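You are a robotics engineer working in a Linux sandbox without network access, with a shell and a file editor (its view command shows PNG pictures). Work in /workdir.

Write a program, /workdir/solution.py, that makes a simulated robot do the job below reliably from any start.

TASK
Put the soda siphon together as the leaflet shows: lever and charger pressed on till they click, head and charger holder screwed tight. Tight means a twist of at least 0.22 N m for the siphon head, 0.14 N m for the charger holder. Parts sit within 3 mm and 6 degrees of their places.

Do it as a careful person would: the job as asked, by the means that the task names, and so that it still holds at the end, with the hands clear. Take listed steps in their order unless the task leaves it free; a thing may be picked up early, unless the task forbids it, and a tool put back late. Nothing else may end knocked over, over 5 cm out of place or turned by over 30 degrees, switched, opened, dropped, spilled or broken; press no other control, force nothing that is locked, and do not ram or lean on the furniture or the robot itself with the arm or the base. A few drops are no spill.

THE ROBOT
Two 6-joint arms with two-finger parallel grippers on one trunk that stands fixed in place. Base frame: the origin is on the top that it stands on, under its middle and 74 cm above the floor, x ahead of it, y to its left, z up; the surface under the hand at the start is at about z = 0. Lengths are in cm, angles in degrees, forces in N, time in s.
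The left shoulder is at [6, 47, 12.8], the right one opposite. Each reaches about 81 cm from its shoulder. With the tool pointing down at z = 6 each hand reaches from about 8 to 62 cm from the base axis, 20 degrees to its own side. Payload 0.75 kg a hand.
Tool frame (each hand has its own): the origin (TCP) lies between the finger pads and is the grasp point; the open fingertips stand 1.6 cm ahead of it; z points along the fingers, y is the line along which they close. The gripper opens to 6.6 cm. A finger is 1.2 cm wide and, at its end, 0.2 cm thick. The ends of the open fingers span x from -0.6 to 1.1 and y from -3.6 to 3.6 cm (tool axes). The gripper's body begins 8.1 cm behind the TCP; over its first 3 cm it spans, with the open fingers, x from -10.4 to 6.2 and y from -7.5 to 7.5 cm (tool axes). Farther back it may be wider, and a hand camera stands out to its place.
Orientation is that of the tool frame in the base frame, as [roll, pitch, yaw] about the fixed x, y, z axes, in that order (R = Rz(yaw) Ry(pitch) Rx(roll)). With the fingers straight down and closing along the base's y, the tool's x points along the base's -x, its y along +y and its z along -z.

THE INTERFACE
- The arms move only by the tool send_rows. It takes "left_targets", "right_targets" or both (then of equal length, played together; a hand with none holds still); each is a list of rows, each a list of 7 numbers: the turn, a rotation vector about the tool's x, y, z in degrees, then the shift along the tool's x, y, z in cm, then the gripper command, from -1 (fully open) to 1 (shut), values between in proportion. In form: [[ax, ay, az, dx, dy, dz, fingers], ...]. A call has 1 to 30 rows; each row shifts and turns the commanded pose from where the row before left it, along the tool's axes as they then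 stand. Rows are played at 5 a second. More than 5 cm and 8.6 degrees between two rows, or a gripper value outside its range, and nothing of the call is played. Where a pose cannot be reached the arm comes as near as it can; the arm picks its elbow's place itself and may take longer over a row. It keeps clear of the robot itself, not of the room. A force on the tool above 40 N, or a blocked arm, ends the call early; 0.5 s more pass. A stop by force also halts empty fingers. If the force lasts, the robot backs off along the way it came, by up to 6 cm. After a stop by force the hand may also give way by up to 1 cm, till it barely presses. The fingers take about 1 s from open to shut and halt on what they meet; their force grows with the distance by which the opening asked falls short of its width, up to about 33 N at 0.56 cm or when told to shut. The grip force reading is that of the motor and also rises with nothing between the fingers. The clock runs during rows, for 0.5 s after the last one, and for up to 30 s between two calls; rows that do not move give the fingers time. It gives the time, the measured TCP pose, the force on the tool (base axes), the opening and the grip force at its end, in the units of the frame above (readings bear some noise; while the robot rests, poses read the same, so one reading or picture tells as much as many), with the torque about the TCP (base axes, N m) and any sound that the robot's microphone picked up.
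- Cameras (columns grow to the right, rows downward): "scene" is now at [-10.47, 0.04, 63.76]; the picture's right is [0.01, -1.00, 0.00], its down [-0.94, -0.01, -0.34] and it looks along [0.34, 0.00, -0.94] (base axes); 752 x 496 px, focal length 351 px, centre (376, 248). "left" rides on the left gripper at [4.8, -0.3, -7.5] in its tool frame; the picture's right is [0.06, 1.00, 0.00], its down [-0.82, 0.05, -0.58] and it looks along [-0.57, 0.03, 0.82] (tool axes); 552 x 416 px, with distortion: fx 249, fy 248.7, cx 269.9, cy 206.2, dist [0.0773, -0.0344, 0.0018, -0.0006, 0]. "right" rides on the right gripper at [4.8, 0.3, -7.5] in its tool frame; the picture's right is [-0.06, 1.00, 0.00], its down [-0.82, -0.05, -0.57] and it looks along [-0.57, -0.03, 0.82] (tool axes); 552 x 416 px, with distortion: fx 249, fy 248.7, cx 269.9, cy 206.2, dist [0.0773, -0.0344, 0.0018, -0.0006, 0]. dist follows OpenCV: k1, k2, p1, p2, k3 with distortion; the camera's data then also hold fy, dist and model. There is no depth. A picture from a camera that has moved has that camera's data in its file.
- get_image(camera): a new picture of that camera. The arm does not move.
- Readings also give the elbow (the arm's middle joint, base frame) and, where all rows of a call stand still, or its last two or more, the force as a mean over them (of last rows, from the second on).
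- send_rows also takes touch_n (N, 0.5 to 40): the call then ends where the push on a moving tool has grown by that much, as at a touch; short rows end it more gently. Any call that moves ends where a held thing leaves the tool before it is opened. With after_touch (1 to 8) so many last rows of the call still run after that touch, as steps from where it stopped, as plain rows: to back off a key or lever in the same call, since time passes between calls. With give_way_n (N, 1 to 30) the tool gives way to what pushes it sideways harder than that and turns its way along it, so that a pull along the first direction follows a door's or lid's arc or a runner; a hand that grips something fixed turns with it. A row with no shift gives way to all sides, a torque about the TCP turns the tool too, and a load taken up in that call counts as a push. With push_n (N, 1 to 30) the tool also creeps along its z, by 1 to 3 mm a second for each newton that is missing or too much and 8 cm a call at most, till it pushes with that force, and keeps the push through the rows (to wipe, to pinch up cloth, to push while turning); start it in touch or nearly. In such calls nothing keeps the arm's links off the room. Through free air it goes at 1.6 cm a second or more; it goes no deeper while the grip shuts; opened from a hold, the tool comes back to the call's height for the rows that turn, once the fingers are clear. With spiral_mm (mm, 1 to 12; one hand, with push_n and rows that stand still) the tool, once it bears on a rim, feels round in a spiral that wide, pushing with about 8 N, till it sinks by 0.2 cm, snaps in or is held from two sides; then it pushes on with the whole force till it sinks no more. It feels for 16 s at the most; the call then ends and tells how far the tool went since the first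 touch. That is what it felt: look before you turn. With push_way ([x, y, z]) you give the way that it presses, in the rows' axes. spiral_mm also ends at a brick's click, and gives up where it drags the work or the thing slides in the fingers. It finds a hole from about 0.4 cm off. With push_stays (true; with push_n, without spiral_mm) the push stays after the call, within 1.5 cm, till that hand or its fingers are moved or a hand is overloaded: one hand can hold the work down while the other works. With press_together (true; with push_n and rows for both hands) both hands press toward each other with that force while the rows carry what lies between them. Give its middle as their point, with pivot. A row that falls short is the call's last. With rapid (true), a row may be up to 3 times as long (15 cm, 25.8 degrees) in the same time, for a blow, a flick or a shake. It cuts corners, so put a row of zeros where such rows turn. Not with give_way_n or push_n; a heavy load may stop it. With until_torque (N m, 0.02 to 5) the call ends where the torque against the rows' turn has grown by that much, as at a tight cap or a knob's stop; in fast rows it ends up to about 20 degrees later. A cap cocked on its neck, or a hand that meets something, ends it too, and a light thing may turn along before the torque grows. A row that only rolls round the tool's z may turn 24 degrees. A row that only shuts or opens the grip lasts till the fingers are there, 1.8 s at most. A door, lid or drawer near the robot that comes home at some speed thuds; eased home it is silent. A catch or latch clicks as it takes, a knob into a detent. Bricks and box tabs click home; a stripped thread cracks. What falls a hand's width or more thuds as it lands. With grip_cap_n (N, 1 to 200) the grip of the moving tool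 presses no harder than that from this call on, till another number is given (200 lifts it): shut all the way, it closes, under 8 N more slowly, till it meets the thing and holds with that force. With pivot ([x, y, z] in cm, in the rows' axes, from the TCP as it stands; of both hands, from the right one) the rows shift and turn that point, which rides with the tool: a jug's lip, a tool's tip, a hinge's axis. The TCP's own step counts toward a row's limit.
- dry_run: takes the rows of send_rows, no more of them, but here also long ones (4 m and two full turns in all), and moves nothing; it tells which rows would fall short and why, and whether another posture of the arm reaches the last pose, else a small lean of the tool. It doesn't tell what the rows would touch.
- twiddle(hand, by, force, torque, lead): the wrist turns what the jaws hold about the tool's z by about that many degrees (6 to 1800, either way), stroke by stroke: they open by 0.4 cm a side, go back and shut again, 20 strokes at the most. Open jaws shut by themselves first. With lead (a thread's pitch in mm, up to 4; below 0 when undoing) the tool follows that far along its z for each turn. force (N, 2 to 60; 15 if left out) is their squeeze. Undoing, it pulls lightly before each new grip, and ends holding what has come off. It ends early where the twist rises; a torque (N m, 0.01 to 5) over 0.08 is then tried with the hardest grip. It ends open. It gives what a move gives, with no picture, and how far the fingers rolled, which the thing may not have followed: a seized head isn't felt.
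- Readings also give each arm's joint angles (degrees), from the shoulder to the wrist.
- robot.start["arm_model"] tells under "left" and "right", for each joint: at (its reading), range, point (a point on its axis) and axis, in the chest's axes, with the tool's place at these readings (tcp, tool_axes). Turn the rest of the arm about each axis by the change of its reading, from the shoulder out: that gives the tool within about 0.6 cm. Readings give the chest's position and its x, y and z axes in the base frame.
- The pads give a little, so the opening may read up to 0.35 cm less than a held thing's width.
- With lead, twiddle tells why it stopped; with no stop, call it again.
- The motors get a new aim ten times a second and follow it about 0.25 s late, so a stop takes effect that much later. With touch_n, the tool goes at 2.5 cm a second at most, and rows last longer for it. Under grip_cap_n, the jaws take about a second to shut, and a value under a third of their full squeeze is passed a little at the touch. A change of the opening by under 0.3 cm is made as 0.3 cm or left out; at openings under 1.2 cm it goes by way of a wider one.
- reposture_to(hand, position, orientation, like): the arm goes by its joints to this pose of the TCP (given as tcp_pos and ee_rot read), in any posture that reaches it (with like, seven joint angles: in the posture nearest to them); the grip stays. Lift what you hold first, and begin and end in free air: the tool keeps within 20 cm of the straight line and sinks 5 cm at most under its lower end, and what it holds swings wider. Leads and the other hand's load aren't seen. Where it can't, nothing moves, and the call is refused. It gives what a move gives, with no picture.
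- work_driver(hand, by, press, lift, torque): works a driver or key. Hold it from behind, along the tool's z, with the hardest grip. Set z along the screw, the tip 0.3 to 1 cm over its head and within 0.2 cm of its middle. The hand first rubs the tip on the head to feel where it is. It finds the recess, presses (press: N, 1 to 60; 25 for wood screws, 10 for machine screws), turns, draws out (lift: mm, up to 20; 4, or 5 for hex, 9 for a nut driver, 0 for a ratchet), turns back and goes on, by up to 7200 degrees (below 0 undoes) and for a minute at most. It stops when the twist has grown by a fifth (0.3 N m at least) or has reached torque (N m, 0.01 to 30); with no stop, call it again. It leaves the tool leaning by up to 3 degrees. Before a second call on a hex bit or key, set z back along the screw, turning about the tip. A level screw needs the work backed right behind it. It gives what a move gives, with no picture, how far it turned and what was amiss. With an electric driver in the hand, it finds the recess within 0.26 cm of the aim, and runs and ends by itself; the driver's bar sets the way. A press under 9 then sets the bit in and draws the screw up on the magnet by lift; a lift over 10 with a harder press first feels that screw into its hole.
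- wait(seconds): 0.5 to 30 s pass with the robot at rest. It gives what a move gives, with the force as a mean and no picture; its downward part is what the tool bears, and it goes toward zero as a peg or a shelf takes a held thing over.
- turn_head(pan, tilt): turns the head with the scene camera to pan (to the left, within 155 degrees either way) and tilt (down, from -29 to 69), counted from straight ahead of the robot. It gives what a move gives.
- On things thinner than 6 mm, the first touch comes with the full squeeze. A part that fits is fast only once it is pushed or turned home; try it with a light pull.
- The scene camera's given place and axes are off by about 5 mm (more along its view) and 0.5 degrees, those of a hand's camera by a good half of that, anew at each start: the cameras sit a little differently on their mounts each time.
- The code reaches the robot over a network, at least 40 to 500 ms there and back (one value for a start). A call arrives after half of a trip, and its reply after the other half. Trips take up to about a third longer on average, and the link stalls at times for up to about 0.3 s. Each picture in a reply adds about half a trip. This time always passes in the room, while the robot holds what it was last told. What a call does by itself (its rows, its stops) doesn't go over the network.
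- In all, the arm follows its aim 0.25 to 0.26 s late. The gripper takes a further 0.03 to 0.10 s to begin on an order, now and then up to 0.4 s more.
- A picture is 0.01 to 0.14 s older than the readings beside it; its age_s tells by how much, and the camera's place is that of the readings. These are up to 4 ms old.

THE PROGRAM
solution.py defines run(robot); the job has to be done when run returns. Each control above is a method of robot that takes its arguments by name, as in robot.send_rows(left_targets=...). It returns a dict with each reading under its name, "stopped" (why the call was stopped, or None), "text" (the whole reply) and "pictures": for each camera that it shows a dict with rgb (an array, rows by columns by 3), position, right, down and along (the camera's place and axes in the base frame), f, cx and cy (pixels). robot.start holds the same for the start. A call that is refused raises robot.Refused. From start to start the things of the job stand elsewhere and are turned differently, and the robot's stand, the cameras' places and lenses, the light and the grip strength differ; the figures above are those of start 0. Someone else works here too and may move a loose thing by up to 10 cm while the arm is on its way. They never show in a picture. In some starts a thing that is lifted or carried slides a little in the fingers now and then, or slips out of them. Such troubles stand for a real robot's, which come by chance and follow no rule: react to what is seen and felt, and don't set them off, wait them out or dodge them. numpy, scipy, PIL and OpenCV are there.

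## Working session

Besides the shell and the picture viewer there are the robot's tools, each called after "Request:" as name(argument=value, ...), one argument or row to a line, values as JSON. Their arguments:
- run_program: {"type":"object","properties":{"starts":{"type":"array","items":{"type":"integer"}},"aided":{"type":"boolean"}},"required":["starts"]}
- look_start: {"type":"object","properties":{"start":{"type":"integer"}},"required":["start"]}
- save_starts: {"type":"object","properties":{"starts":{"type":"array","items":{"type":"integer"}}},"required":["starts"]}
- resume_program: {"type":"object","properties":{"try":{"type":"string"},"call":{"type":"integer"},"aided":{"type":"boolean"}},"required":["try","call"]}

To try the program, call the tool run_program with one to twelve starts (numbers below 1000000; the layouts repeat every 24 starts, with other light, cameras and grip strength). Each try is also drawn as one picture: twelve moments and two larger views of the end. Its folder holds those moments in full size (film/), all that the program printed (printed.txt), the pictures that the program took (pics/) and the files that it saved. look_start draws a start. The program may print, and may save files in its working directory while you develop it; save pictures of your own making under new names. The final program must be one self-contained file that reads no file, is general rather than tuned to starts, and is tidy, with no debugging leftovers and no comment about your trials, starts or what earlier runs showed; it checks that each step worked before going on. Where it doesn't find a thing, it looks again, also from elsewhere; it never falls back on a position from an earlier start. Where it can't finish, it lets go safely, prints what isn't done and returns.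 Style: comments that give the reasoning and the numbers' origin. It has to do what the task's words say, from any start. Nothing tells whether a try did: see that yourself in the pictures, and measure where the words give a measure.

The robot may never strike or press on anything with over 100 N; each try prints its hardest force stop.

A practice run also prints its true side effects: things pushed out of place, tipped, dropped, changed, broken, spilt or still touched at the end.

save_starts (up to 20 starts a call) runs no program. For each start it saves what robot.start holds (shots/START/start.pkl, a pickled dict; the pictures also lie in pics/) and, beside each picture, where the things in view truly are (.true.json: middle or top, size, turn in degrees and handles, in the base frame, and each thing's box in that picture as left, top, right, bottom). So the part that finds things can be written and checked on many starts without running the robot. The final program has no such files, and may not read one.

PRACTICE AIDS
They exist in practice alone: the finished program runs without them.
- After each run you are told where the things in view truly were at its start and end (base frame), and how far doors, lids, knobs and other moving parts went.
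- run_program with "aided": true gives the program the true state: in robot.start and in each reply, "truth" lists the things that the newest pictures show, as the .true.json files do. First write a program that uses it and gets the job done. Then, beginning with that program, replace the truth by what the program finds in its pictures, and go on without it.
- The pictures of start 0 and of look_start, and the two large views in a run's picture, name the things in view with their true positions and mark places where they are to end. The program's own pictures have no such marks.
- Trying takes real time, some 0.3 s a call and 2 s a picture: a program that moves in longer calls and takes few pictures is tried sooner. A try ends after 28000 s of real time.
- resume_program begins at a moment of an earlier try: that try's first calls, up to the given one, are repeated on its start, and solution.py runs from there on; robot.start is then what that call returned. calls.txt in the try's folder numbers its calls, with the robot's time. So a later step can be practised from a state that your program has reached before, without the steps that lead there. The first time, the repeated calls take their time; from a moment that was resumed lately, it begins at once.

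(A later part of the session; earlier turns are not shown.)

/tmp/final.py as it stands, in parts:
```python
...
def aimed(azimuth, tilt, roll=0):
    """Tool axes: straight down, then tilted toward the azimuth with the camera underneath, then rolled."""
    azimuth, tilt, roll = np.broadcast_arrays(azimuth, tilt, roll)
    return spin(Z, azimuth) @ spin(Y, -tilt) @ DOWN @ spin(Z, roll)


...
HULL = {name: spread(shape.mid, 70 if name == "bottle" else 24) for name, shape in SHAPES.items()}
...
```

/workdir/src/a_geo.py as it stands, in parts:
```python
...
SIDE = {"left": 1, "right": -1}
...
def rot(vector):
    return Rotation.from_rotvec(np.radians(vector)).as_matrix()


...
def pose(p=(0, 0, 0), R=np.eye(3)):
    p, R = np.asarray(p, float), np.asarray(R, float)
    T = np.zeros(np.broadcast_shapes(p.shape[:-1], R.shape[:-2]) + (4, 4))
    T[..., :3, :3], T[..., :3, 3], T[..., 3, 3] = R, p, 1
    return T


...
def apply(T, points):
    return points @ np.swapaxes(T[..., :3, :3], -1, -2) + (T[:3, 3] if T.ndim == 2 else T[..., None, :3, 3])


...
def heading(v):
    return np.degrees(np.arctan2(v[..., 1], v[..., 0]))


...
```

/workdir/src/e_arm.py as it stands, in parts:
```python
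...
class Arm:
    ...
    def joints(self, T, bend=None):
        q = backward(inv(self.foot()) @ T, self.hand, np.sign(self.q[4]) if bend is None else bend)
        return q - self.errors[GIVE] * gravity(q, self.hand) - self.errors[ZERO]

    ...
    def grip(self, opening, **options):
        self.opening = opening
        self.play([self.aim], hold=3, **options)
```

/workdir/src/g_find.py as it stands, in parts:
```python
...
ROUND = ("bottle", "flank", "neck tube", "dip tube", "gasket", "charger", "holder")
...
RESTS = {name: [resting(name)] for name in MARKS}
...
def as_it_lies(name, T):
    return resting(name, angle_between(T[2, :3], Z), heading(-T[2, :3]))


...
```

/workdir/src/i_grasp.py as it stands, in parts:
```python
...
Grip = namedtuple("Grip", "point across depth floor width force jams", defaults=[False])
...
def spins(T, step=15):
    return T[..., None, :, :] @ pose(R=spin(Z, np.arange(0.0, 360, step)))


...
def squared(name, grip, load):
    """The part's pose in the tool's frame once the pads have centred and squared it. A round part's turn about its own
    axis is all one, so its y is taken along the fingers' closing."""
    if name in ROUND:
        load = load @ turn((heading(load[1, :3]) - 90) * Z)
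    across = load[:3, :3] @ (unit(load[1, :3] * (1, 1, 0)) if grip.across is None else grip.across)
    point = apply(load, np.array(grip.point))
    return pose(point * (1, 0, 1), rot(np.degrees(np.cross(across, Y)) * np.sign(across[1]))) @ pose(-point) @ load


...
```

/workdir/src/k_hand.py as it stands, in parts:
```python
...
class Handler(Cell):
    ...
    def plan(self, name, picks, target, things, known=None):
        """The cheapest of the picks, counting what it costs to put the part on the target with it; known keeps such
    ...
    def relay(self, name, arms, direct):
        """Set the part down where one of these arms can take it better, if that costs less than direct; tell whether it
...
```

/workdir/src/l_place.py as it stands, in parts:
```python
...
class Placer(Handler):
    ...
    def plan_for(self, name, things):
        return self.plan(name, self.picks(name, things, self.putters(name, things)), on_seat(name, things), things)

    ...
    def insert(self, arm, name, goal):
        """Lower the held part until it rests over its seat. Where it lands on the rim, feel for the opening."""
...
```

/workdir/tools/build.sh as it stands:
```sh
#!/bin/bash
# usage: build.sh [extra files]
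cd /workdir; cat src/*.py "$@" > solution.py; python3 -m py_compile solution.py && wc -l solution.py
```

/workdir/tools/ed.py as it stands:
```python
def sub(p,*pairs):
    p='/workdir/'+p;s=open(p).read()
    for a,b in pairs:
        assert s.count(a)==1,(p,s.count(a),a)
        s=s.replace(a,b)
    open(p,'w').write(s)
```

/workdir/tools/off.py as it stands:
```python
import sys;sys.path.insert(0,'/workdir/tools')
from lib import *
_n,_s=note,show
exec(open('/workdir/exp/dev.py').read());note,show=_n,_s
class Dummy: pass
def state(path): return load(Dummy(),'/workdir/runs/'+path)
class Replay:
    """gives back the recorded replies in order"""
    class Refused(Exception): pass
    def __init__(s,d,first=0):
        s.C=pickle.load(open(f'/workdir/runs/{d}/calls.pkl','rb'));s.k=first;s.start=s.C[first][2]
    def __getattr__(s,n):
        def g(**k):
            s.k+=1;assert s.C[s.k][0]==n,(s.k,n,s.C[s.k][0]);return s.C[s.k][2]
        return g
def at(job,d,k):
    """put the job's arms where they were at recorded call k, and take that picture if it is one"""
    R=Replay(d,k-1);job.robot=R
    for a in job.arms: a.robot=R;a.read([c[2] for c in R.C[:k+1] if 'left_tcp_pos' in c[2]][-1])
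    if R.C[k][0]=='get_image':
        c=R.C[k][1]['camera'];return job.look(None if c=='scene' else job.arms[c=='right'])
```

```bash
cd /workdir && cut -c1-330 runs/080_start249/log.txt
```

```text
129 11.40 10 4.65 [  9. -24. 146.   1.  73.  -2.] [  9. -18. 154.   1.  59.  -2.] 28 right hand would fall short: row 26, 28 (row 26: the arm would meet the robot's body; short by 0.6 cm and 0.0 degrees; no clear posture reaches the last pose from here; it does with the tool turned by [-12.0, 9.0, 3.0] degrees about the base axe
129 11.40 47 4.21 [ 46. -24. 146.   1.  73.  -2.] [ 46. -18. 154.   1.  59.  -2.] 28 right hand would fall short: row 26, 27, 28 (row 26: the arm would meet the robot's body; short by 0.9 cm and 0.0 degrees; no clear posture reaches the last pose from here; it does with the tool turned by [-15.0, 0.0, 3.0] degrees about the base
129 11.40 47 5.15 [ 46. -16. 142.   1.  76.  -2.] [ 46. -11. 150.   1.  63.  -2.] 28 right hand would fall short: row 28 (row 28: the arm would meet the robot's body; short by 0.4 cm and 0.0 degrees; no clear posture reaches the last pose from here; it does with the tool turned by [-10.0, -10.0, 6.0] degrees about the base axes)
129 11.40 80 4.30 [ 79. -24. 146.   1.  73.  -2.] [ 79. -17. 154.   1.  59.  -2.] 28 every row is in reach
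129 11.40 80 5.28 [ 79. -15. 142.   1.  76.  -2.] [ 79. -10. 150.   1.  63.  -1.] 28 every row is in reach
129 12 10 2.40 [  9. -23. 145.   1.  73.  -2.] [  9. -16. 153.   1.  58.  -2.] 28 every row is in reach
129 12 10 2.80 [  9. -15. 141.   1.  76.  -2.] [  9. -10. 149.   1.  63.  -2.] 28 every row is in reach
129 12 10 3.31 [  9.  -7. 137.   1.  80.  -2.] [  9.  -3. 145.   1.  68.  -2.] 28 every row is in reach
129 12 47 2.35 [ 46. -23. 145.   1.  73.  -2.] [ 46. -16. 153.   1.  58.  -2.] 28 every row is in reach
129 12 47 2.73 [ 46. -14. 141.   1.  76.  -2.] [ 46.  -9. 149.   1.  63.  -2.] 28 every row is in reach
129 12 47 3.24 [ 46.  -6. 137.   1.  80.  -1.] [ 46.  -3. 145.   1.  68.  -1.] 28 every row is in reach
129 12 80 2.36 [ 79. -23. 145.   1.  73.  -2.] [ 79. -16. 153.   1.  58.  -2.] 28 every row is in reach
129 12 80 2.75 [ 79. -14. 141.   1.  76.  -1.] [ 79.  -9. 149.   1.  63.  -1.] 28 every row is in reach
129 12 80 3.25 [ 79.  -6. 137.   1.  80.  -1.] [ 79.  -3. 145.   1.  68.  -1.] 28 every row is in reach
129 13 10 1.96 [  9. -21. 144.   1.  72.  -2.] [  9. -14. 152.   1.  58.  -2.] 28 every row is in reach
129 13 10 2.05 [  9. -29. 148.   1.  69.  -2.] [  9. -21. 156.   1.  53.  -2.] 28 every row is in reach
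129 13 10 2.14 [  9. -13. 139.   1.  76.  -2.] [  9.  -8. 147.   1.  63.  -2.] 28 every row is in reach
129 13 47 1.97 [ 46. -21. 144.   1.  72.  -2.] [ 46. -14. 152.   1.  58.  -2.] 28 every row is in reach
129 13 47 2.05 [ 46. -29. 148.   1.  69.  -2.] [ 46. -21. 156.   1.  53.  -2.] 28 every row is in reach
129 13 47 2.14 [ 46. -13. 139.   1.  76.  -2.] [ 46.  -8. 147.   1.  63.  -2.] 28 every row is in reach
129 13 80 1.98 [ 79. -20. 144.   1.  72.  -2.] [ 79. -14. 152.   1.  58.  -2.] 28 every row is in reach
129 13 80 2.08 [ 79. -29. 148.   1.  69.  -2.] [ 78. -21. 156.   1.  53.  -2.] 28 every row is in reach
129 13 80 2.27 [ 79. -12. 139.   1.  76.  -1.] [ 79.  -7. 147.   1.  63.  -1.] 28 every row is in reach
```

```bash
cd /workdir && export OMP_NUM_THREADS=1 OPENBLAS_NUM_THREADS=1 && python3 - <<'E'
import sys;sys.path.insert(0,'/workdir/tools')
from off import *
print(RESTS['neck tube'][1]); print(as_it_lies('neck tube', spins(RESTS['neck tube'][1],180)[1]))
E
grep -n "^def resting" -A8 src/g_find.py; grep -n "^SPARE" -A8 src/i_grasp.py
```

```text
[[ 0.08  0.    1.   -2.39]
 [ 0.    1.    0.    0.  ]
 [-1.    0.    0.08  1.01]
 [ 0.    0.    0.    1.  ]]
[[-0.08 -0.    1.   -2.39]
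 [ 0.   -1.    0.    0.  ]
 [ 1.    0.    0.08  1.01]
 [ 0.    0.    0.    1.  ]]
29:def resting(name, tilt=0, side=0):
30-    """The part's pose on the table, its middle over the origin, when it is tipped by tilt toward this side of its own."""
31-    R = rot(tilt * Y) @ rot(-side * Z)
32-    return pose(-(R @ SHAPES[name].centre) * (1, 1, 0) - (SHAPES[name].quads @ R[2]).min() * Z, R)
33-
34-
35-# How each part may lie: first as it is laid out, then as it may end up after a fall. The latter are the stable faces of
36-# its convex hull.
37-RESTS = {name: [resting(name)] for name in MARKS}
36:SPARE = {
37-    "neck tube": [Grip((0, 0, 2.3), None, 0.7, 0, 2, 15), Grip((0, 0, 2.4), Z, 0.7, 0, 4.8, 15, jams=True)],
38-    "head": [Grip((0, 0, 5.1), across, 0.4, 4.6, 0.8, 200) for across in (X, Y)],
39-    "lever": [Grip((0, y, 1.79 - 0.29 * y), X, 0.5, 0, 1.38, 200) for y in (2.3, 3.8)],
40-    "charger": [GRIPS["charger"]._replace(point=(0, 0, z)) for z in (2.6, 5.4)],
41-    "holder": [GRIPS["holder"]._replace(point=(0, 0, z)) for z in (1.5, 5.8)],
42-}
43-SLACK = 1.2   # the fingers come to a part this much wider than it is; it is found to within 0.2
44-
```

```bash
cd /workdir && export OMP_NUM_THREADS=1 OPENBLAS_NUM_THREADS=1 && python3 - <<'E'
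import sys; sys.path.insert(0,'tools')
from ed import sub
sub('src/i_grasp.py',
("""    "neck tube": [Grip((0, 0, 2.3), None, 0.7, 0, 2, 15), Grip((0, 0, 2.4), Z, 0.7, 0, 4.8, 15, jams=True)],
""","""    "neck tube": [Grip((0, 0, 2.3), None, 0.7, 0, 2, 15),
                  *(Grip((0, y, 2.4), Z, 0.7, 0, 4.8, 15, jams=True) for y in (-0.45, 0.45))],
"""),
("""    if name in ROUND:
        load = load @""","""    if name in ROUND and grip.across is None:
        load = load @"""))
E
grep -n "^ROUND" src/*.py; python3 tools/t_base.py "neck tube" 1 | tail -5
cat > tools/t_base2.py <<'E'
import sys;sys.path.insert(0,'/workdir/tools')
from off import *
job=state('062_start225/state_11_0.pkl');job.sounds=[]
job.things['bottle']=pose((7,-8.3,0))
for a in job.arms:
    a.q=a.joints(pose((27, 44 * SIDE[a.hand], 29), aimed(-20 * SIDE[a.hand], 0)), 1)
name='neck tube';rest=RESTS[name][1];mid=apply(rest,HULL[name]).mean(0)*(1,1,0)
job.take=lambda name,plan:print('   take',plan.grip,plan.cost,plan.start) ;job.put=lambda arm,t:print('   put',t[0][0,:3,3],t[0][0,:3,2])
for r,az,off in ((11.4,47,90),(11.4,10,-90),(12.5,80,70)):
    spot=np.array([6+r*np.cos(np.radians(az)),-47+r*np.sin(np.radians(az)),0])
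    job.things[name]=pose(spot,rot((az+off-heading(rest[:3,2]))*Z))@pose(-mid)@rest
    t=time.time();p=job.plan_for(name,job.things);print(r,az,p.cost,job.relay(name,job.arms,p.cost),time.time()-t)
E
python3 tools/t_base2.py
```

```text
src/g_find.py:26:ROUND = ("bottle", "flank", "neck tube", "dip tube", "gasket", "charger", "holder")
11.0 0:   2  4.3 w4.8 | 25:   3  4.0 w4.8 | 47:   3  3.8 w4.8 | 70:   3  3.9 w4.8 | 90:   3  4.0 w4.8 | 115:    -         | 135:    -        
11.4 0:   4  2.7 w4.8 | 25:   4  2.6 w4.8 | 47:   4  2.6 w4.8 | 70:   4  2.6 w4.8 | 90:   3  2.6 w4.8 | 115:    -         | 135:    -        
12 0:   9  2.0 w4.8 | 25:   9  2.0 w4.8 | 47:   9  2.0 w4.8 | 70:   9  2.0 w4.8 | 90:   7  2.0 w4.8 | 115:   1  4.0 w4.8 | 135:    -        
13 0:  17  2.0 w4.8 | 25:  19  2.0 w4.8 | 47:  19  2.0 w4.8 | 70:  19  2.0 w4.8 | 90:  16  2.0 w4.8 | 115:   2  3.5 w4.8 | 135:   4  3.4 w4.8
14.5 0:  71  1.8 w4.8 | 25:  71  1.8 w4.8 | 47:  71  1.8 w4.8 | 70:  63  1.8 w4.8 | 90:  47  3.0 w2 | 115:   1  3.7 w4.8 | 135:  29  2.9 w4.8
   take Grip(point=(0, -0.45, 2.4), across=array([0., 0., 1.]), depth=0.7, floor=0, width=4.8, force=15, jams=True) 3.0850346597897413 [ 45.73 -23.15 145.6    1.08  72.94  -1.74]
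   put [ 14.4  -27.27   1.01] [0.5  0.86 0.08]
11.4 47 inf True 23.784181594848633
   take Grip(point=(0, 0.45, 2.4), across=array([0., 0., 1.]), depth=0.7, floor=0, width=4.8, force=15, jams=True) 3.780413501758269 [ 10.69 -23.45 145.8    1.86  73.01  -0.14]
   put [  9.61 -30.     1.01] [1.   0.   0.08]
11.4 10 inf True 23.36396098136902
   take Grip(point=(0, -0.45, 2.4), across=array([0., 0., 1.]), depth=0.7, floor=0, width=4.8, force=15, jams=True) 3.6926934749904126 [ 69.57 -13.29 139.95   5.13  76.05   7.38]
   put [ 14.4  -27.27   1.01] [0.5  0.86 0.08]
12.5 80 inf True 25.008086442947388
```

```bash
cd /workdir && tools/build.sh exp/dev.py && cp -r src bak/src_081
```

```text
2509 solution.py
```

Request:
run_program(
  starts=[246,251,256,257,258,259,260,261,262,263,264,265],
)

```text
start 246: the program ran to its end; ended at 1398 s after 682 calls; force stops 0; side effects: none; picture: runs/081_start246/film.png
truly, at the start (base frame, cm): soda siphon bottle middle [14.2, 2.7, 7.7], turned -68.0 degrees; neck tube middle [7.7, 34.8, 2.4], turned -106.0 degrees; dip tube middle [10.8, 18.7, 8.2], turned -85.0 degrees; gasket middle [20.0, 9.9, 0.4], turned 6.0 degrees; siphon head middle [-0.6, -11.8, 2.8], turned -74.0 degrees; siphon lever middle [16.7, -35.2, 0.9], turned -177.0 degrees; soda charger middle [7.4, -6.7, 0.9], turned -98.0 degrees; charger holder middle [14.9, -20.3, 1.4], turned 65.0 degrees; leaflet middle [40.8, 4.7, 13.3], turned -92.0 degrees; drying block middle [10.8, 18.7, 1.5], turned -85.0 degrees
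truly, at the end (base frame, cm): soda siphon bottle middle [20.4, -8.5, 7.7], turned -86.0 degrees; siphon head middle [22.3, -7.3, 17.0], turned 89.0 degrees; siphon lever middle [18.2, -8.4, 19.7], turned 89.0 degrees; charger holder middle [20.5, -5.1, 21.5], turned -50.0 degrees; drying block middle [10.8, 18.7, 1.5], turned -85.0 degrees
The siphon is put together.

start 251: the program ran to its end; ended at 1689 s after 797 calls; force stops 0; side effects: none; picture: runs/081_start251/film.png
truly, at the start (base frame, cm): soda siphon bottle middle [21.8, 2.5, 7.7], turned 109.0 degrees; neck tube middle [28.8, 29.8, 2.4], turned 21.0 degrees; dip tube middle [15.9, 17.7, 8.2], turned -89.0 degrees; gasket middle [26.7, 13.5, 0.4], turned -166.0 degrees; siphon head middle [21.5, -20.5, 2.8], turned -31.0 degrees; siphon lever middle [26.8, -9.2, 0.9], turned 83.0 degrees; soda charger middle [6.7, 23.2, 0.9], turned -178.0 degrees; charger holder middle [16.6, -9.1, 1.4], turned 178.0 degrees; leaflet middle [42.8, -2.2, 13.3], turned -87.0 degrees; drying block middle [15.9, 17.7, 1.5], turned -89.0 degrees; leaflet middle [65.1, -4.0, 13.3], turned 90.0 degrees
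truly, at the end (base frame, cm): soda siphon bottle middle [15.1, 6.8, 7.7], turned 99.0 degrees; siphon head middle [16.7, 5.2, 17.0], turned 12.0 degrees; siphon lever middle [14.7, 9.1, 19.7], turned 11.0 degrees; charger holder middle [18.4, 7.5, 21.5], turned -135.0 degrees; drying block middle [15.5, 19.5, 1.5], turned -91.0 degrees
Setback: the bottle had to be set down on the way
Setback: the lever does not go in
The siphon is put together.

start 256: the program ran to its end; ended at 1510 s after 666 calls; force stops 0; side effects: none; picture: runs/081_start256/film.png
truly, at the start (base frame, cm): soda siphon bottle middle [9.4, -15.3, 7.7], turned -77.0 degrees; neck tube middle [8.5, 26.3, 2.4], turned 29.0 degrees; dip tube middle [25.2, 22.6, 8.2], turned -91.0 degrees; gasket middle [15.3, 29.6, 0.4], turned 69.0 degrees; siphon head middle [8.5, -27.1, 2.8], turned -74.0 degrees; siphon lever middle [12.8, 9.2, 0.9], turned -89.0 degrees; soda charger middle [17.2, 19.8, 0.9], turned -172.0 degrees; charger holder middle [12.5, -1.8, 1.4], turned 67.0 degrees; leaflet middle [43.1, 6.3, 13.3], turned -89.0 degrees; drying block middle [25.2, 22.6, 1.5], turned -91.0 degrees; leaflet middle [65.1, 6.0, 13.3], turned 90.0 degrees
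truly, at the end (base frame, cm): soda siphon bottle middle [27.7, 7.4, 7.7], turned -95.0 degrees; siphon head middle [27.3, 5.2, 17.0], turned -44.0 degrees; siphon lever middle [29.3, 9.0, 19.7], turned -45.0 degrees; charger holder middle [30.2, 5.0, 21.5], turned -74.0 degrees; drying block middle [25.2, 22.6, 1.5], turned -91.0 degrees
The siphon is put together.

start 257: the program ran to its end; ended at 1480 s after 643 calls; force stops 0; side effects: none; picture: runs/081_start257/film.png
truly, at the start (base frame, cm): soda siphon bottle middle [19.8, -25.0, 7.7], turned 11.0 degrees; neck tube middle [24.1, 20.6, 2.4], turned 47.0 degrees; dip tube middle [14.2, 16.7, 8.2], turned -101.0 degrees; gasket middle [9.9, -10.2, 0.4], turned -170.0 degrees; siphon head middle [22.0, -5.1, 2.8], turned -59.0 degrees; siphon lever middle [-1.3, -14.2, 0.9], turned -31.0 degrees; soda charger middle [24.6, -15.5, 0.9], turned 100.0 degrees; charger holder middle [8.1, -19.4, 1.4], turned -121.0 degrees
truly, at the end (base frame, cm): soda siphon bottle middle [19.7, -24.9, 7.7], turned 6.0 degrees; siphon head middle [18.5, -22.9, 17.0], turned 179.0 degrees; siphon lever middle [19.7, -27.1, 19.7], turned 179.0 degrees; charger holder middle [16.3, -24.8, 21.5], turned -138.0 degrees; drying block middle [14.2, 16.7, 1.5], turned -101.0 degrees
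The siphon is put together.

start 258: the program ran to its end; ended at 1692 s after 727 calls; force stops 0; side effects: none; picture: runs/081_start258/film.png
truly, at the start (base frame, cm): soda siphon bottle middle [14.8, 28.3, 7.7], turned -180.0 degrees; neck tube middle [12.2, 1.2, 2.4], turned -33.0 degrees; dip tube middle [0.7, 17.8, 8.2], turned -63.0 degrees; gasket middle [-5.0, -11.8, 0.4], turned -75.0 degrees; siphon head middle [1.0, -23.5, 2.8], turned 51.0 degrees; soda charger middle [9.9, -9.7, 0.9], turned 138.0 degrees; charger holder middle [-15.7, -16.7, 1.4], turned 158.0 degrees
truly, at the end (base frame, cm): soda siphon bottle middle [13.3, 18.6, 7.7], turned 165.0 degrees; siphon head middle [15.6, 18.2, 17.0], turned 47.0 degrees; siphon lever middle [11.7, 20.1, 19.7], turned 47.0 degrees; charger holder middle [15.7, 21.1, 21.5], turned -140.0 degrees; leaflet middle [27.6, -8.8, 13.3], turned -90.0 degrees
Setback: the right arm was stopped: stopped in row 12 (right hand): the held thing left the tool; the commanded pose is now the measured one
The siphon is put together.

start 259: the program ran to its end; ended at 1576 s after 723 calls; force stops 0; side effects: none; picture: runs/081_start259/film.png
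truly, at the start (base frame, cm): soda siphon bottle middle [27.9, 30.8, 7.7], turned 21.0 degrees; neck tube middle [11.0, 0.0, 2.4], turned -161.0 degrees; dip tube middle [10.7, 26.4, 8.2], turned -91.0 degrees; gasket middle [-14.1, 19.9, 0.4], turned -38.0 degrees; siphon head middle [2.8, -29.0, 2.8], turned -82.0 degrees; siphon lever middle [6.8, -11.5, 0.9], turned -154.0 degrees; soda charger middle [9.7, 13.3, 0.9], turned -170.0 degrees; charger holder middle [-5.2, -10.4, 1.4], turned 122.0 degrees; drying block middle [10.7, 26.4, 1.5], turned -91.0 degrees
truly, at the end (base frame, cm): soda siphon bottle middle [14.5, -10.2, 7.7], turned 7.0 degrees; siphon head middle [13.0, -8.5, 17.0], turned -173.0 degrees; siphon lever middle [14.8, -12.4, 19.7], turned -173.0 degrees; soda charger middle [11.1, -10.6, 21.1], turned -158.0 degrees; charger holder middle [11.1, -10.6, 21.5], turned 173.0 degrees; drying block middle [10.7, 26.4, 1.5], turned -91.0 degrees
The siphon is put together.

start 260: the program ran to its end; ended at 1464 s after 650 calls; force stops 0; side effects: none; picture: runs/081_start260/film.png
truly, at the start (base frame, cm): soda siphon bottle middle [6.3, -17.6, 7.7], turned 145.0 degrees; neck tube middle [-2.2, 16.7, 2.4], turned 37.0 degrees; dip tube middle [14.0, 17.0, 8.2], turned -78.0 degrees; gasket middle [-5.9, 22.8, 0.4], turned 66.0 degrees; siphon head middle [20.8, -3.8, 2.8], turned 139.0 degrees; siphon lever middle [-9.0, -9.0, 0.9], turned -171.0 degrees; soda charger middle [11.4, -3.0, 0.9], turned 130.0 degrees; charger holder middle [18.9, -25.6, 1.4], turned -95.0 degrees; leaflet middle [38.5, -8.1, 13.3], turned -89.0 degrees; leaflet middle [60.1, -9.0, 13.3], turned 90.0 degrees
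truly, at the end (base frame, cm): soda siphon bottle middle [6.4, -18.4, 7.7], turned 147.0 degrees; siphon head middle [7.0, -16.2, 17.0], turned 131.0 degrees; siphon lever middle [4.7, -19.8, 19.8], turned 131.0 degrees; charger holder middle [4.1, -15.8, 21.6], turned 177.0 degrees; drying block middle [14.0, 17.0, 1.5], turned -78.0 degrees; leaflet middle [38.5, -8.1, 13.3], turned -89.0 degrees
The siphon is put together.

start 261: the program ran to its end; ended at 1474 s after 674 calls; force stops 0; side effects: none; picture: runs/081_start261/film.png
truly, at the start (base frame, cm): soda siphon bottle middle [15.2, -6.6, 7.7], turned -155.0 degrees; neck tube middle [11.4, 18.2, 2.4], turned 126.0 degrees; dip tube middle [24.9, 22.5, 8.2], turned -82.0 degrees; gasket middle [-0.7, 33.9, 0.4], turned 48.0 degrees; siphon head middle [4.3, -23.7, 2.8], turned -143.0 degrees; siphon lever middle [25.6, -7.5, 0.9], turned -160.0 degrees; soda charger middle [10.4, 33.9, 0.9], turned -20.0 degrees; charger holder middle [10.5, 9.7, 1.4], turned 17.0 degrees; leaflet middle [42.5, 5.9, 13.3], turned -92.0 degrees; drying block middle [24.9, 22.5, 1.5], turned -82.0 degrees; leaflet middle [65.1, 6.0, 13.3], turned 90.0 degrees
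truly, at the end (base frame, cm): soda siphon bottle middle [19.7, 8.5, 7.7], turned -122.0 degrees; siphon head middle [21.7, 7.5, 17.0], turned 31.0 degrees; siphon lever middle [18.5, 10.4, 19.7], turned 31.0 degrees; charger holder middle [22.6, 10.3, 21.5], turned 46.0 degrees; drying block middle [24.9, 22.5, 1.5], turned -82.0 degrees
The siphon is put together.

start 262: the program ran to its end; ended at 1660 s after 702 calls; force stops 0; side effects: none; picture: runs/081_start262/film.png
truly, at the start (base frame, cm): soda siphon bottle middle [24.9, -10.7, 7.7], turned -111.0 degrees; neck tube middle [-0.5, 15.2, 2.4], turned 94.0 degrees; dip tube middle [16.5, 28.6, 8.2], turned -94.0 degrees; gasket middle [20.3, 44.5, 0.4], turned -95.0 degrees; siphon head middle [15.4, -27.7, 2.8], turned -174.0 degrees; siphon lever middle [10.3, 6.8, 0.9], turned -170.0 degrees; soda charger middle [16.7, 12.2, 0.9], turned 159.0 degrees; charger holder middle [14.7, -2.1, 1.4], turned -130.0 degrees; leaflet middle [41.3, 2.5, 13.3], turned -88.0 degrees; drying block middle [16.5, 28.6, 1.5], turned -94.0 degrees; leaflet middle [65.1, 6.0, 13.3], turned 90.0 degrees
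truly, at the end (base frame, cm): soda siphon bottle middle [25.5, 14.1, 7.7], turned -125.0 degrees; siphon head middle [26.8, 12.2, 17.0], turned 2.0 degrees; siphon lever middle [25.4, 16.3, 19.7], turned 2.0 degrees; charger holder middle [28.9, 14.2, 21.5], turned -178.0 degrees; drying block middle [16.5, 28.6, 1.5], turned -94.0 degrees
Setback: the fingers met something on their way to the head
Setback: the fingers met something on their way to the head
The siphon is put together.

start 263: the program ran to its end; ended at 1421 s after 674 calls; force stops 0; side effects: none; picture: runs/081_start263/film.png
truly, at the start (base frame, cm): soda siphon bottle middle [10.8, -30.3, 7.7], turned 10.0 degrees; neck tube middle [25.0, 26.8, 2.4], turned 49.0 degrees; dip tube middle [7.5, 16.5, 8.2], turned -108.0 degrees; gasket middle [21.3, 10.6, 0.4], turned -123.0 degrees; siphon head middle [20.2, -2.9, 2.8], turned 57.0 degrees; siphon lever middle [27.0, -27.8, 0.9], turned -160.0 degrees; soda charger middle [18.0, -20.1, 0.9], turned 111.0 degrees; charger holder middle [9.4, -7.6, 1.4], turned 140.0 degrees; leaflet middle [42.9, -4.0, 13.3], turned -88.0 degrees
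truly, at the end (base frame, cm): soda siphon bottle middle [10.6, -30.7, 7.7], turned 9.0 degrees; siphon head middle [9.7, -32.8, 17.0], turned -55.0 degrees; siphon lever middle [12.5, -29.4, 19.7], turned -55.0 degrees; charger holder middle [12.5, -33.5, 21.5], turned -161.0 degrees; drying block middle [7.5, 16.5, 1.5], turned -108.0 degrees
The siphon is put together.

start 264: the program ran to its end; ended at 1909 s after 754 calls; force stops 0; side effects: none; picture: runs/081_start264/film.png
truly, at the start (base frame, cm): soda siphon bottle middle [13.5, -25.1, 7.7], turned -128.0 degrees; neck tube middle [-3.1, 17.4, 2.4], turned 15.0 degrees; dip tube middle [13.0, 26.0, 8.2], turned -90.0 degrees; gasket middle [11.2, 7.7, 0.4], turned 19.0 degrees; siphon head middle [10.7, -7.2, 2.8], turned 72.0 degrees; siphon lever middle [-9.0, -7.1, 0.9], turned 155.0 degrees; soda charger middle [21.5, 22.4, 0.9], turned -135.0 degrees; charger holder middle [20.2, 6.7, 1.4], turned -153.0 degrees; leaflet middle [38.7, -4.9, 13.3], turned -88.0 degrees; drying block middle [13.0, 26.0, 1.5], turned -90.0 degrees; leaflet middle [60.1, 1.0, 13.3], turned 90.0 degrees
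truly, at the end (base frame, cm): soda siphon bottle middle [22.5, -10.7, 7.7], turned -125.0 degrees; siphon head middle [22.4, -13.0, 17.0], turned -38.0 degrees; siphon lever middle [23.9, -9.0, 19.7], turned -38.0 degrees; charger holder middle [25.2, -12.8, 21.5], turned 141.0 degrees; drying block middle [13.0, 26.0, 1.5], turned -90.0 degrees
Setback: the neck tube is not where it was
Setback: the fingers missed the neck tube
The siphon is put together.

start 265: the program ran to its end; ended at 1179 s after 568 calls; force stops 0; side effects: none; picture: runs/081_start265/film.png
truly, at the start (base frame, cm): soda siphon bottle middle [20.0, 7.6, 7.7], turned 100.0 degrees; neck tube middle [0.9, 10.4, 2.4], turned 170.0 degrees; dip tube middle [20.8, 33.2, 8.2], turned -115.0 degrees; gasket middle [2.4, 24.6, 0.4], turned -137.0 degrees; siphon head middle [17.6, -8.5, 2.8], turned 12.0 degrees; siphon lever middle [12.0, -24.3, 0.9], turned -79.0 degrees; soda charger middle [22.1, 20.0, 0.9], turned -176.0 degrees; charger holder middle [3.8, -13.0, 1.4], turned -66.0 degrees; drying block middle [20.8, 33.2, 1.5], turned -115.0 degrees
truly, at the end (base frame, cm): soda siphon bottle middle [20.1, 8.1, 7.7], turned 96.0 degrees; siphon head middle [21.7, 6.5, 17.1], turned 12.0 degrees; siphon lever middle [19.6, 10.3, 19.8], turned 12.0 degrees; charger holder middle [23.4, 8.8, 21.6], turned 43.0 degrees; drying block middle [20.8, 33.2, 1.5], turned -115.0 degrees
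The siphon is put together.
```

```bash
cd /workdir; for s in 251 258 262 264; do echo == $s; grep -n "SETBACK\|STEP\|take\|relay\|move bottle\|slid \|plumb\|lane" runs/081_start$s/log.txt | cut -d: -f2- | cut -c1-150; done
```

```text
== 251
 55 STEP place neck tube 117.80
 55 move bottle 28.97 [ 3.6 13.2  0. ]
 55 take bottle 0.80 left [ 68.22  21.47  65.97   7.2   92.23 -93.9 ] [ 0. -0. -1.] (0, 0, 10.2)
 81 lane 28
 87 slid 6.01
 91 plumb 0.34 [-0.4   0.03  0.  ] [12.89  6.49  0.92] [8.47 6.88 0.  ]
 93 plumb 0.68 [-0.17  0.    0.  ] [14.49  6.81  0.56] [12.83  6.81  0.  ]
 95 plumb 0.66 [-0.04  0.    0.  ] [14.71  6.85  0.16] [14.42  6.94  0.  ]
101 SETBACK the bottle had to be set down on the way
112 STEP place neck tube 283.20
112 take neck tube 3.07 left [ 36.93  -9.18 123.45   4.4   66.24 -73.32] [ 0.05 -0.   -1.  ] (0, 0, 4.7)
152 STEP place dip tube 377.90
152 take dip tube 1.82 left [ 74.6  -12.34 105.47  -0.01  88.76 107.79] [-0.13 -0.   -0.99] (0, 0, 14.7)
191 STEP place gasket 445.90
191 take gasket 1.70 left [ 58.95   8.2  110.43   0.74  56.02  50.2 ] [-0.13 -0.   -0.99] (0, 0, 0.45)
227 STEP place head 506.30
227 take head 2.59 right [ 68.05   9.96 108.27  -6.86  73.71 144.19] [-0.26 -0.   -0.97] (0, 0, 1.5)
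279 STEP screw head 609.60
391 STEP place lever 886.10
396 take lever 6.04 right [  50.51   26.56   83.4    15.26   78.11 -128.83] [-0.26  0.   -0.97] (0, 0, 0.8)
528 SETBACK the lever does not go in
532 STEP place lever 1112.30
569 STEP press lever 1172.70
598 STEP place charger 1230.70
598 take charger 1.73 left [  69.83  -12.63  136.6    23.75   60.94 -114.25] [ 0.97 -0.   -0.26] (0, 0, 3.5)
636 STEP press charger 1308.40
662 STEP place holder 1352.80
666 take holder 2.44 right [  63.63   16.95   98.2    16.81   71.25 -122.57] [ 0.97  0.   -0.26] (0, 0, 4.6)
708 STEP screw holder 1448.20
== 258
 55 STEP place neck tube 111.20
 55 move bottle 39.86 [13.2 18.   0. ]
 55 take bottle 0.71 left [ 65.8  -29.08 123.49  -0.11  84.51  95.86] [ 0.  0. -1.] (0, 0, 10.2)
 80 lane 15
 87 plumb 0.57 [ 0.   -0.01  0.  ] [13.05 18.1   0.05] [13.11 17.97  0.  ]
 92 take neck tube 2.88 left [ 83.47  23.23  80.78  -0.13  74.99 -51.4 ] [ 0. -0. -1.] (0, 0, 4.7)
133 STEP place dip tube 289.70
133 take dip tube 1.42 left [101.33 -16.91 110.4    0.46  78.16  -3.68] [-0.13  0.   -0.99] (0, 0, 14.7)
172 STEP place gasket 350.90
172 take gasket 4.43 left [113.96  51.58  44.66 -30.14  80.5   87.81] [-0.5   0.   -0.87] (0, 0, 0.45)
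207 STEP place head 437.80
207 take head 5.54 right [143.31  -1.8  136.16 -40.81  67.94 135.46] [-0.61 -0.   -0.79] (0, 0, 1.5)
220 SETBACK the right arm was stopped: stopped in row 12 (right hand): the held thing left the tool; the commanded pose is now the measured one
241 STEP place head 563.00
241 take head 30.24 right [78.22 23.   92.42 -8.52 97.64 -6.46] [-0.85 -0.    0.52] (0, 0, 1.5)
279 STEP screw head 663.20
403 STEP place lever 950.00
403 take lever 2.31 left [ 114.88   23.88   88.14   -7.22   63.57 -116.79] [ 0.13 -0.   -0.99] (0, 0, 0.8)
445 STEP press lever 1051.50
462 STEP place charger 1079.40
466 relay charger 13.72 [-12.41  17.22   0.9 ]
466 take charger 7.19 left [ 96.16  24.38  94.3  -22.02  86.26 115.41] [-0.8   0.25  0.54] (0, 0, 2.6)
497 STEP place charger 1174.60
497 take charger 1.75 left [ 108.09    9.09  110.87   13.12   62.48 -108.15] [ 0.98  0.   -0.21] (0, 0, 3.5)
545 STEP press charger 1281.10
572 STEP place holder 1322.40
576 take holder 3.10 right [122.65   4.58 116.3    1.91  53.97 -37.74] [ 0.99 -0.   -0.13] (0, 0, 4.6)
630 STEP screw holder 1441.80
== 262
 55 STEP place neck tube 124.90
 55 move bottle 30.57 [25.2 14.4  0. ]
 55 take bottle 1.48 left [72.22 29.52 56.69 -1.04 71.04 -4.29] [-0.38 -0.   -0.92] (0, 0, 10.2)
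 79 lane 30
108 take neck tube 2.91 left [102.5   -1.41 115.02  -2.82  65.95  86.48] [ 0. -0. -1.] (0, 0, 4.7)
148 STEP place dip tube 347.90
148 take dip tube 1.46 left [ 59.27 -34.25 123.1   -0.17  83.35 -17.12] [-0.13 -0.   -0.99] (0, 0, 14.7)
186 STEP place gasket 416.10
186 take gasket 2.31 left [ 16.22 -17.85 142.28  -5.58  69.41 -13.58] [ 0.26  0.   -0.97] (0, 0, 0.45)
221 STEP place head 477.90
221 take head 4.98 right [  22.43   -2.89  136.34   28.43   74.04 -142.93] [-0.61 -0.   -0.79] (0, 0, 1.5)
264 STEP screw head 578.90
352 SETBACK the fingers met something on their way to the head
366 STEP screw head 859.90
373 SETBACK the fingers met something on their way to the head
387 STEP screw head 914.50
409 STEP place lever 974.30
409 take lever 3.54 left [ 85.81   5.66 114.07  -3.49  52.36   4.79] [-0.13 -0.   -0.99] (0, 0, 0.8)
450 STEP press lever 1054.30
466 STEP place charger 1085.40
471 take charger 3.80 left [  78.74    4.55  115.45  -10.19   55.6  -118.66] [0.99 0.   0.13] (0, 0, 3.5)
524 STEP press charger 1224.80
544 STEP place holder 1261.70
548 take holder 2.30 left [ 70.03  21.52  93.69  21.1   55.26 -73.41] [ 0.92 -0.   -0.38] (0, 0, 4.6)
589 STEP screw holder 1362.90
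== 264
 55 STEP place neck tube 125.30
 55 move bottle 45.08 [22.8 -9.6  0. ]
 55 take bottle 0.73 right [ 71.82 -23.07 119.64  -2.16  85.04 -91.56] [ 0.  0. -1.] (0, 0, 10.2)
 81 lane 23
103 take neck tube 7.12 left [124.32  -0.15 117.02 -21.49  71.86 117.78] [-0.38  0.   -0.92] (0, 0, 4.7)
105 SETBACK the neck tube is not where it was
116 STEP place neck tube 314.00
116 relay neck tube 10.59 [ -3.6 -13.2   0. ]
116 take neck tube 2.55 left [140.7    6.53 114.43 -16.37  67.83 -55.51] [-0.92  0.   -0.38] (0, 0, 4.7)
127 SETBACK the fingers missed the neck tube
142 STEP place neck tube 412.30
142 relay neck tube 10.63 [ -3.6 -13.2   0. ]
142 take neck tube 2.63 left [107.77  -0.26 121.93  16.17  60.04  77.21] [-0.95  0.   -0.31] (0, 0, 4.7)
173 STEP place neck tube 525.10
173 take neck tube 3.06 right [106.98   4.15 108.96  -2.83  69.52 -43.22] [ 0.02 -0.   -1.  ] (0, 0, 4.7)
212 STEP place dip tube 603.60
212 take dip tube 11.30 left [ 60.73 -61.77 143.53  10.77  61.78 -16.24] [-0.61 -0.   -0.79] (0, 0, 14.7)
257 STEP place gasket 696.90
257 take gasket 1.72 right [85.24 37.01 65.69 -3.5  71.7  12.27] [-0.13  0.   -0.99] (0, 0, 0.45)
294 STEP place head 766.50
294 take head 1.94 right [ 83.11   8.23 110.84   3.26  56.77 142.09] [ 0.13  0.   -0.99] (0, 0, 1.5)
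331 STEP screw head 863.50
437 STEP place lever 1149.20
437 take lever 3.06 right [ 111.93   17.29   98.82   -8.21   60.72 -129.17] [ 0.13  0.   -0.99] (0, 0, 0.8)
488 STEP press lever 1254.20
507 STEP place charger 1290.20
511 relay charger 10.08 [ -0.41 -16.02   0.9 ]
511 take charger 3.04 left [ 36.08  -2.95 129.45  26.9   59.62  66.91] [-0.92 -0.   -0.38] (0, 0, 3.5)
543 STEP place charger 1394.90
543 take charger 2.19 right [  88.41    6.92  114.06    9.11   67.61 -124.76] [ 0.98 -0.   -0.21] (0, 0, 3.5)
593 STEP press charger 1507.70
616 STEP place holder 1550.80
620 take holder 2.33 left [  55.71   19.67   96.73   25.01   68.34 -107.4 ] [ 0.92 -0.   -0.38] (0, 0, 4.6)
669 STEP screw holder 1659.60
```

```bash
cd /workdir && cat src/m_fasten.py; awk '$1>=335 && $1<=400' runs/081_start262/log.txt | grep -v "review\|twist " | cut -c1-170
```

```text
# ---------------------------------------------------------------- making the parts fast

# How each part is met from straight above: the fingertips' height over its seat, the opening, and the turns of the hand
# that are allowed (on the head the fingers have to miss socket and spout). Last, the twist (N m, as read) to which it is
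# screwed. The reading includes about 0.1 of the wrist's friction, so both end at about twice what is asked.
Top = namedtuple("Top", "height opening azimuths twist")
TOPS = {
    "head": Top(1.7, 5.3, np.array([135, -45]), 0.56),
    "lever": Top(1.64, 0, np.arange(0, 360, 15), None),
    "charger": Top(4.3, 3.4, np.arange(0, 360, 15), None),
    "holder": Top(4.6, 4.2, np.arange(0, 360, 15), 0.36),
}
BITE = 0.2   # N m; a thread that runs free reads up to 0.14
ROLL = np.eye(6)[5]


class Fastener(Placer):
    def tops(self, name):
        """The tool's poses on the part from straight above. For screwing, the wrist's axis is the part's."""
        top, seat = TOPS[name], self.things[name] if name == "head" else seat_of(name, self.things)
        return seat @ pose(top.height * Z, aimed(top.azimuths, 0)) @ pose((0 if top.twist else -PAD_X, 0, -TIP))

    def reach_down(self, arm, name, margin=2.0):
        """Bring the hand down onto the part and, unless it is shut, take hold. Tell how far it can turn clockwise."""
        top, tools, loose = TOPS[name], self.tops(name), self.around("bottle", self.things)
        starts, costs = postures(arm, from_above(tools, 4), loose, opening=top.opening)
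        turns, room = np.arange(0.0, 345, 5), np.zeros(len(tools))
        for k in np.nonzero(costs < np.inf)[0] if top.twist else ():
            q = arm.joints(tools[k], np.sign(starts[k, 4])) - SIDE[arm.hand] * turns[:, None] * ROLL
            room[k] = 5 * np.argmin(in_range(q) & (arm.clearance(q, loose, opening=top.opening) > 0.5)) - 5
        # For a press, the camera should look across the line from the head's axis to the socket, to see both.
        k = (costs + (-room if top.twist else abs(np.cos(np.radians(top.azimuths))))).argmin()
        note("reach down", name, arm.hand, costs[k], room[k], starts[k])
        if costs[k] == np.inf:
            self.let_go()
            raise Setback(f"the {name} cannot be reached from above")
        arm.opening = top.opening
        arm.travel(starts[k], self.things, margin=margin)
        self.confirm("bottle", [self.look(arm)], 0.3)
        short = arm.approach(self.tops(name)[k], -Z, 0.9)
        note("short", short, arm.tool[:3, 3], self.things["head"][:3, 3])
        if short > 0.6:
            self.missing["bottle"] = self.things["bottle"]
            raise Setback(f"the fingers met something on their way to the {name}")
        if top.opening:
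            arm.grip(0, grip_cap_n=200)
            note("grip", name, arm.width, arm.reply[arm.hand + "_grasp_force"])
            if not holds(arm, GRIPS[name].width):
                self.lose(name)
                raise Setback(f"the fingers do not find the {name} on its seat")
        return room[k]

    def leave(self, arm, name):
        """Ease off, open, and rise."""
        arm.push(0 * Z, rows=4, hold=0)
        arm.grip(TOPS[name].opening)
        arm.slide(pose(4 * Z) @ arm.tool)

    def stroke(self, arm, name, room, twists):
        """Turn the held part clockwise by up to room: briskly while it runs free, in small steps once it bites. twists
        collects the readings. Pads that slip roll off the part in the end, so a dozen steps under load end the stroke."""
        way, start, loaded = -SIDE[arm.hand], arm.q[5], 0
        arm.push(-3 * Z, hold=0)
        while (rest := room - way * (arm.aim[5] - start)) > 1.5 and loaded < 12 and twists[-1] < TOPS[name].twist:
            if max(twists[-6:]) > BITE:
                arm.play([arm.aim + 1.5 * way * ROLL])
            else:   # the head's twist grows by 0.07 N m a degree, and a stop comes 0.25 s late: 4 degrees a row at most
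                count = int(min(rest, 108) / 4) + 1
                arm.play(arm.aim + np.outer(np.arange(1, count + 1) / count, min(rest, 108) * way * ROLL), until_torque=0.15)
            twists.append(max(arm.reply[arm.hand + "_torque"][2], 1.01 * BITE if arm.reply["stopped"] else 0))
            loaded += twists[-1] > BITE
            note("   twist", arm.q[5], twists[-1], arm.other.reply[arm.other.hand + "_torque"][2], arm.tool[:3, 3], arm.width)

    def screw(self, name):
        arm, twists, goal = self.steady(), [0.0], TOPS[name].twist
        for count in range(14):   # the head takes about seven strokes, the holder four
            room = self.reach_down(arm, name, 0.5 if count else 2)
            start = arm.tool
            self.stroke(arm, name, room, twists)
            self.things[name] = self.things[name] @ turn(gap(start, arm.tool)[5] * Z)
            # A weak grip may slip short of the goal. Three quarters of it are still more than is asked.
            if twists[-1] >= goal or sum(np.greater(twists, BITE)) > 30 and sorted(twists)[-3] > 0.75 * goal:
                self.fast.add(name)
            self.leave(arm, name)
            if name in self.fast:
                return self.park(arm)
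        raise Setback(f"the {name} does not come tight")

    def listen(self):
        """A snap tells that the newest push fit has gone home, a pop that one has come off again."""
        for sound in self.sounds * ("head" in self.fast):
            if sound == "snap":
                self.fast.add("charger" if "lever" in self.fast else "lever")
            else:
                self.fast.discard("charger" if "charger" in self.fast and "holder" not in self.fitted else "lever")
            for name in self.fast.intersection(self.fitted, ("lever", "charger")):
                self.things[name] = seat_of(name, self.things)
        self.sounds.clear()

    def bear_down(self, arm, name):
        """Press straight down, harder and harder, until the part snaps home, and leave it. Tell whether the hand sank
        farther instead than the part has to go."""
        start = arm.tool[2, 3]
        for force in range(6, 48, 2 + self.attempts):
            arm.push(-force * Z)
            note("   push", force, arm.bearing(-Z), arm.reply[arm.hand + "_force"], arm.tool[:3, 3], self.sounds)
            self.listen()
            sunk = arm.tool[2, 3] < start - 1.2
            if name in self.fast or sunk:
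                break
        arm.push(-2 * Z, rows=5)
        self.leave(arm, name)
        self.listen()
        return sunk and name not in self.fast

    def press(self, name):
        """The lever is pressed with the shut fingertips: fingers that open from it would pull it off again. The charger is
        held, since it jams if it leans. The pads slide at some 20 N; if a new grip does not help, its top is pressed."""
        arm = self.steady()
        self.reach_down(arm, name)
        start = arm.tool
        sunk = self.bear_down(arm, name)
        if sunk and name == "charger" and self.attempts > 1:   # its top is 2.2 cm above that hold when it is home
            arm.slide(pose(4 * Z) @ start)
            arm.grip(0.6)
            arm.approach(pose(2.2 * Z) @ start, -Z, 1.1)
            sunk = self.bear_down(arm, name)
        if sunk:
            self.lose(name)
        if name not in self.fast:
            raise Setback(f"the {name} has not clicked")
        self.park(arm)
335 sighted head 0.73 [-0.02  0.1   0.02  0.    0.   -4.03]
337    creep [-0.11  0.02 -0.75] 0.00 [ 0.15  0.12 -0.18] 0.25
338    creep [ 0.    0.04 -0.46] 0.00 [ 0.09  0.09 -0.01] 0.76
339    creep [ 0.    0.02 -0.25] 0.00 [ 0.1   0.1  -0.02] 0.73
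340    creep [0.05 0.01 0.04] 0.00 [ 0.07  0.06 -0.01] 0.43
340 short -0.04 [24.99 14.2  17.83] [25.04 14.21 14.56]
341 grip head 3.93 32.70
347 reach down head left 0.35 175.00 [60.83  3.94 86.48 -2.28 88.93  8.  ]
350 sighted head 0.73 [-0.14 -0.02 -0.22 -0.   -0.    0.35]
352    creep [-0.03  0.16 -1.45] 0.17 [ 1.08  0.54 -0.1 ] 15.03
352 short 1.45 [24.93 14.03 19.09] [24.9  14.19 14.34]
352 SETBACK the fingers met something on their way to the head
366 retrace 0.23 [ 0.46 -0.4  -0.14]
366 turned [0.57 0.44 0.18 0.16 0.17 0.18 0.19 0.2  0.19 0.19 0.18 0.19 0.19 0.22 0.2  0.18 0.18 0.19 0.19 0.17 0.18 0.19 0.22 0.37]
366 sighted head 0.60 [ 0.   -0.03 -0.11  0.   -0.   -0.19]
366 SAVE 7_1
366 STEP screw head 859.90
366 reach down head left 0.35 175.00 [60.99  4.99 86.91 -2.28 87.45  7.33]
368 sighted head 0.50 [-0.2   0.21  0.47 -0.   -0.   -0.27]
370    creep [-0.04  0.   -0.83] 0.01 [ 0.47  0.19 -0.13] 0.89
371    creep [ 0.01 -0.05 -0.67] 0.02 [ 0.58  0.34 -0.29] 2.32
372    creep [ 0.02 -0.02 -0.66] 0.18 [ 0.79  0.45 -0.3 ] 3.43
373    creep [ 0.03 -0.01 -0.65] 0.34 [ 1.08  0.61 -0.29] 4.99
373 short 0.65 [24.98 13.91 18.05] [25.   13.9  14.11]
373 SETBACK the fingers met something on their way to the head
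387 retrace 0.25 [ 0.4  -0.09 -0.12]
387 turned [0.61 0.53 0.21 0.18 0.19 0.19 0.2  0.22 0.21 0.2  0.21 0.21 0.22 0.24 0.22 0.2  0.21 0.21 0.21 0.19 0.2  0.21 0.24 0.55]
387 sighted head 0.61 [-0.   -0.01 -0.05 -0.   -0.   -0.13]
387 SAVE 7_2
387 STEP screw head 914.50
387 reach down head left 0.35 170.00 [60.97  4.98 86.9  -2.28 87.46  5.57]
389 sighted head 0.62 [-0.19  0.3   0.62 -0.   -0.    0.37]
391    creep [ 0.03  0.06 -0.82] 0.01 [-0.03  0.   -0.23] 0.53
392    creep [ 0.02  0.04 -0.58] 0.00 [ 0.06  0.07 -0.25] 0.42
393    creep [ 0.03 -0.02 -0.5 ] 0.09 [ 0.58  0.39 -0.27] 2.74
394    creep [ 0.04 -0.04 -0.51] 0.26 [ 0.98  0.61 -0.29] 4.63
394 short 0.51 [24.98 14.05 18.07] [25.02 14.   14.26]
395 grip head 3.98 32.80
398 TEXT ['stopped in row 13 (left hand): the torque grew by the amount asked; the commanded pose is now the measured one'] []
```

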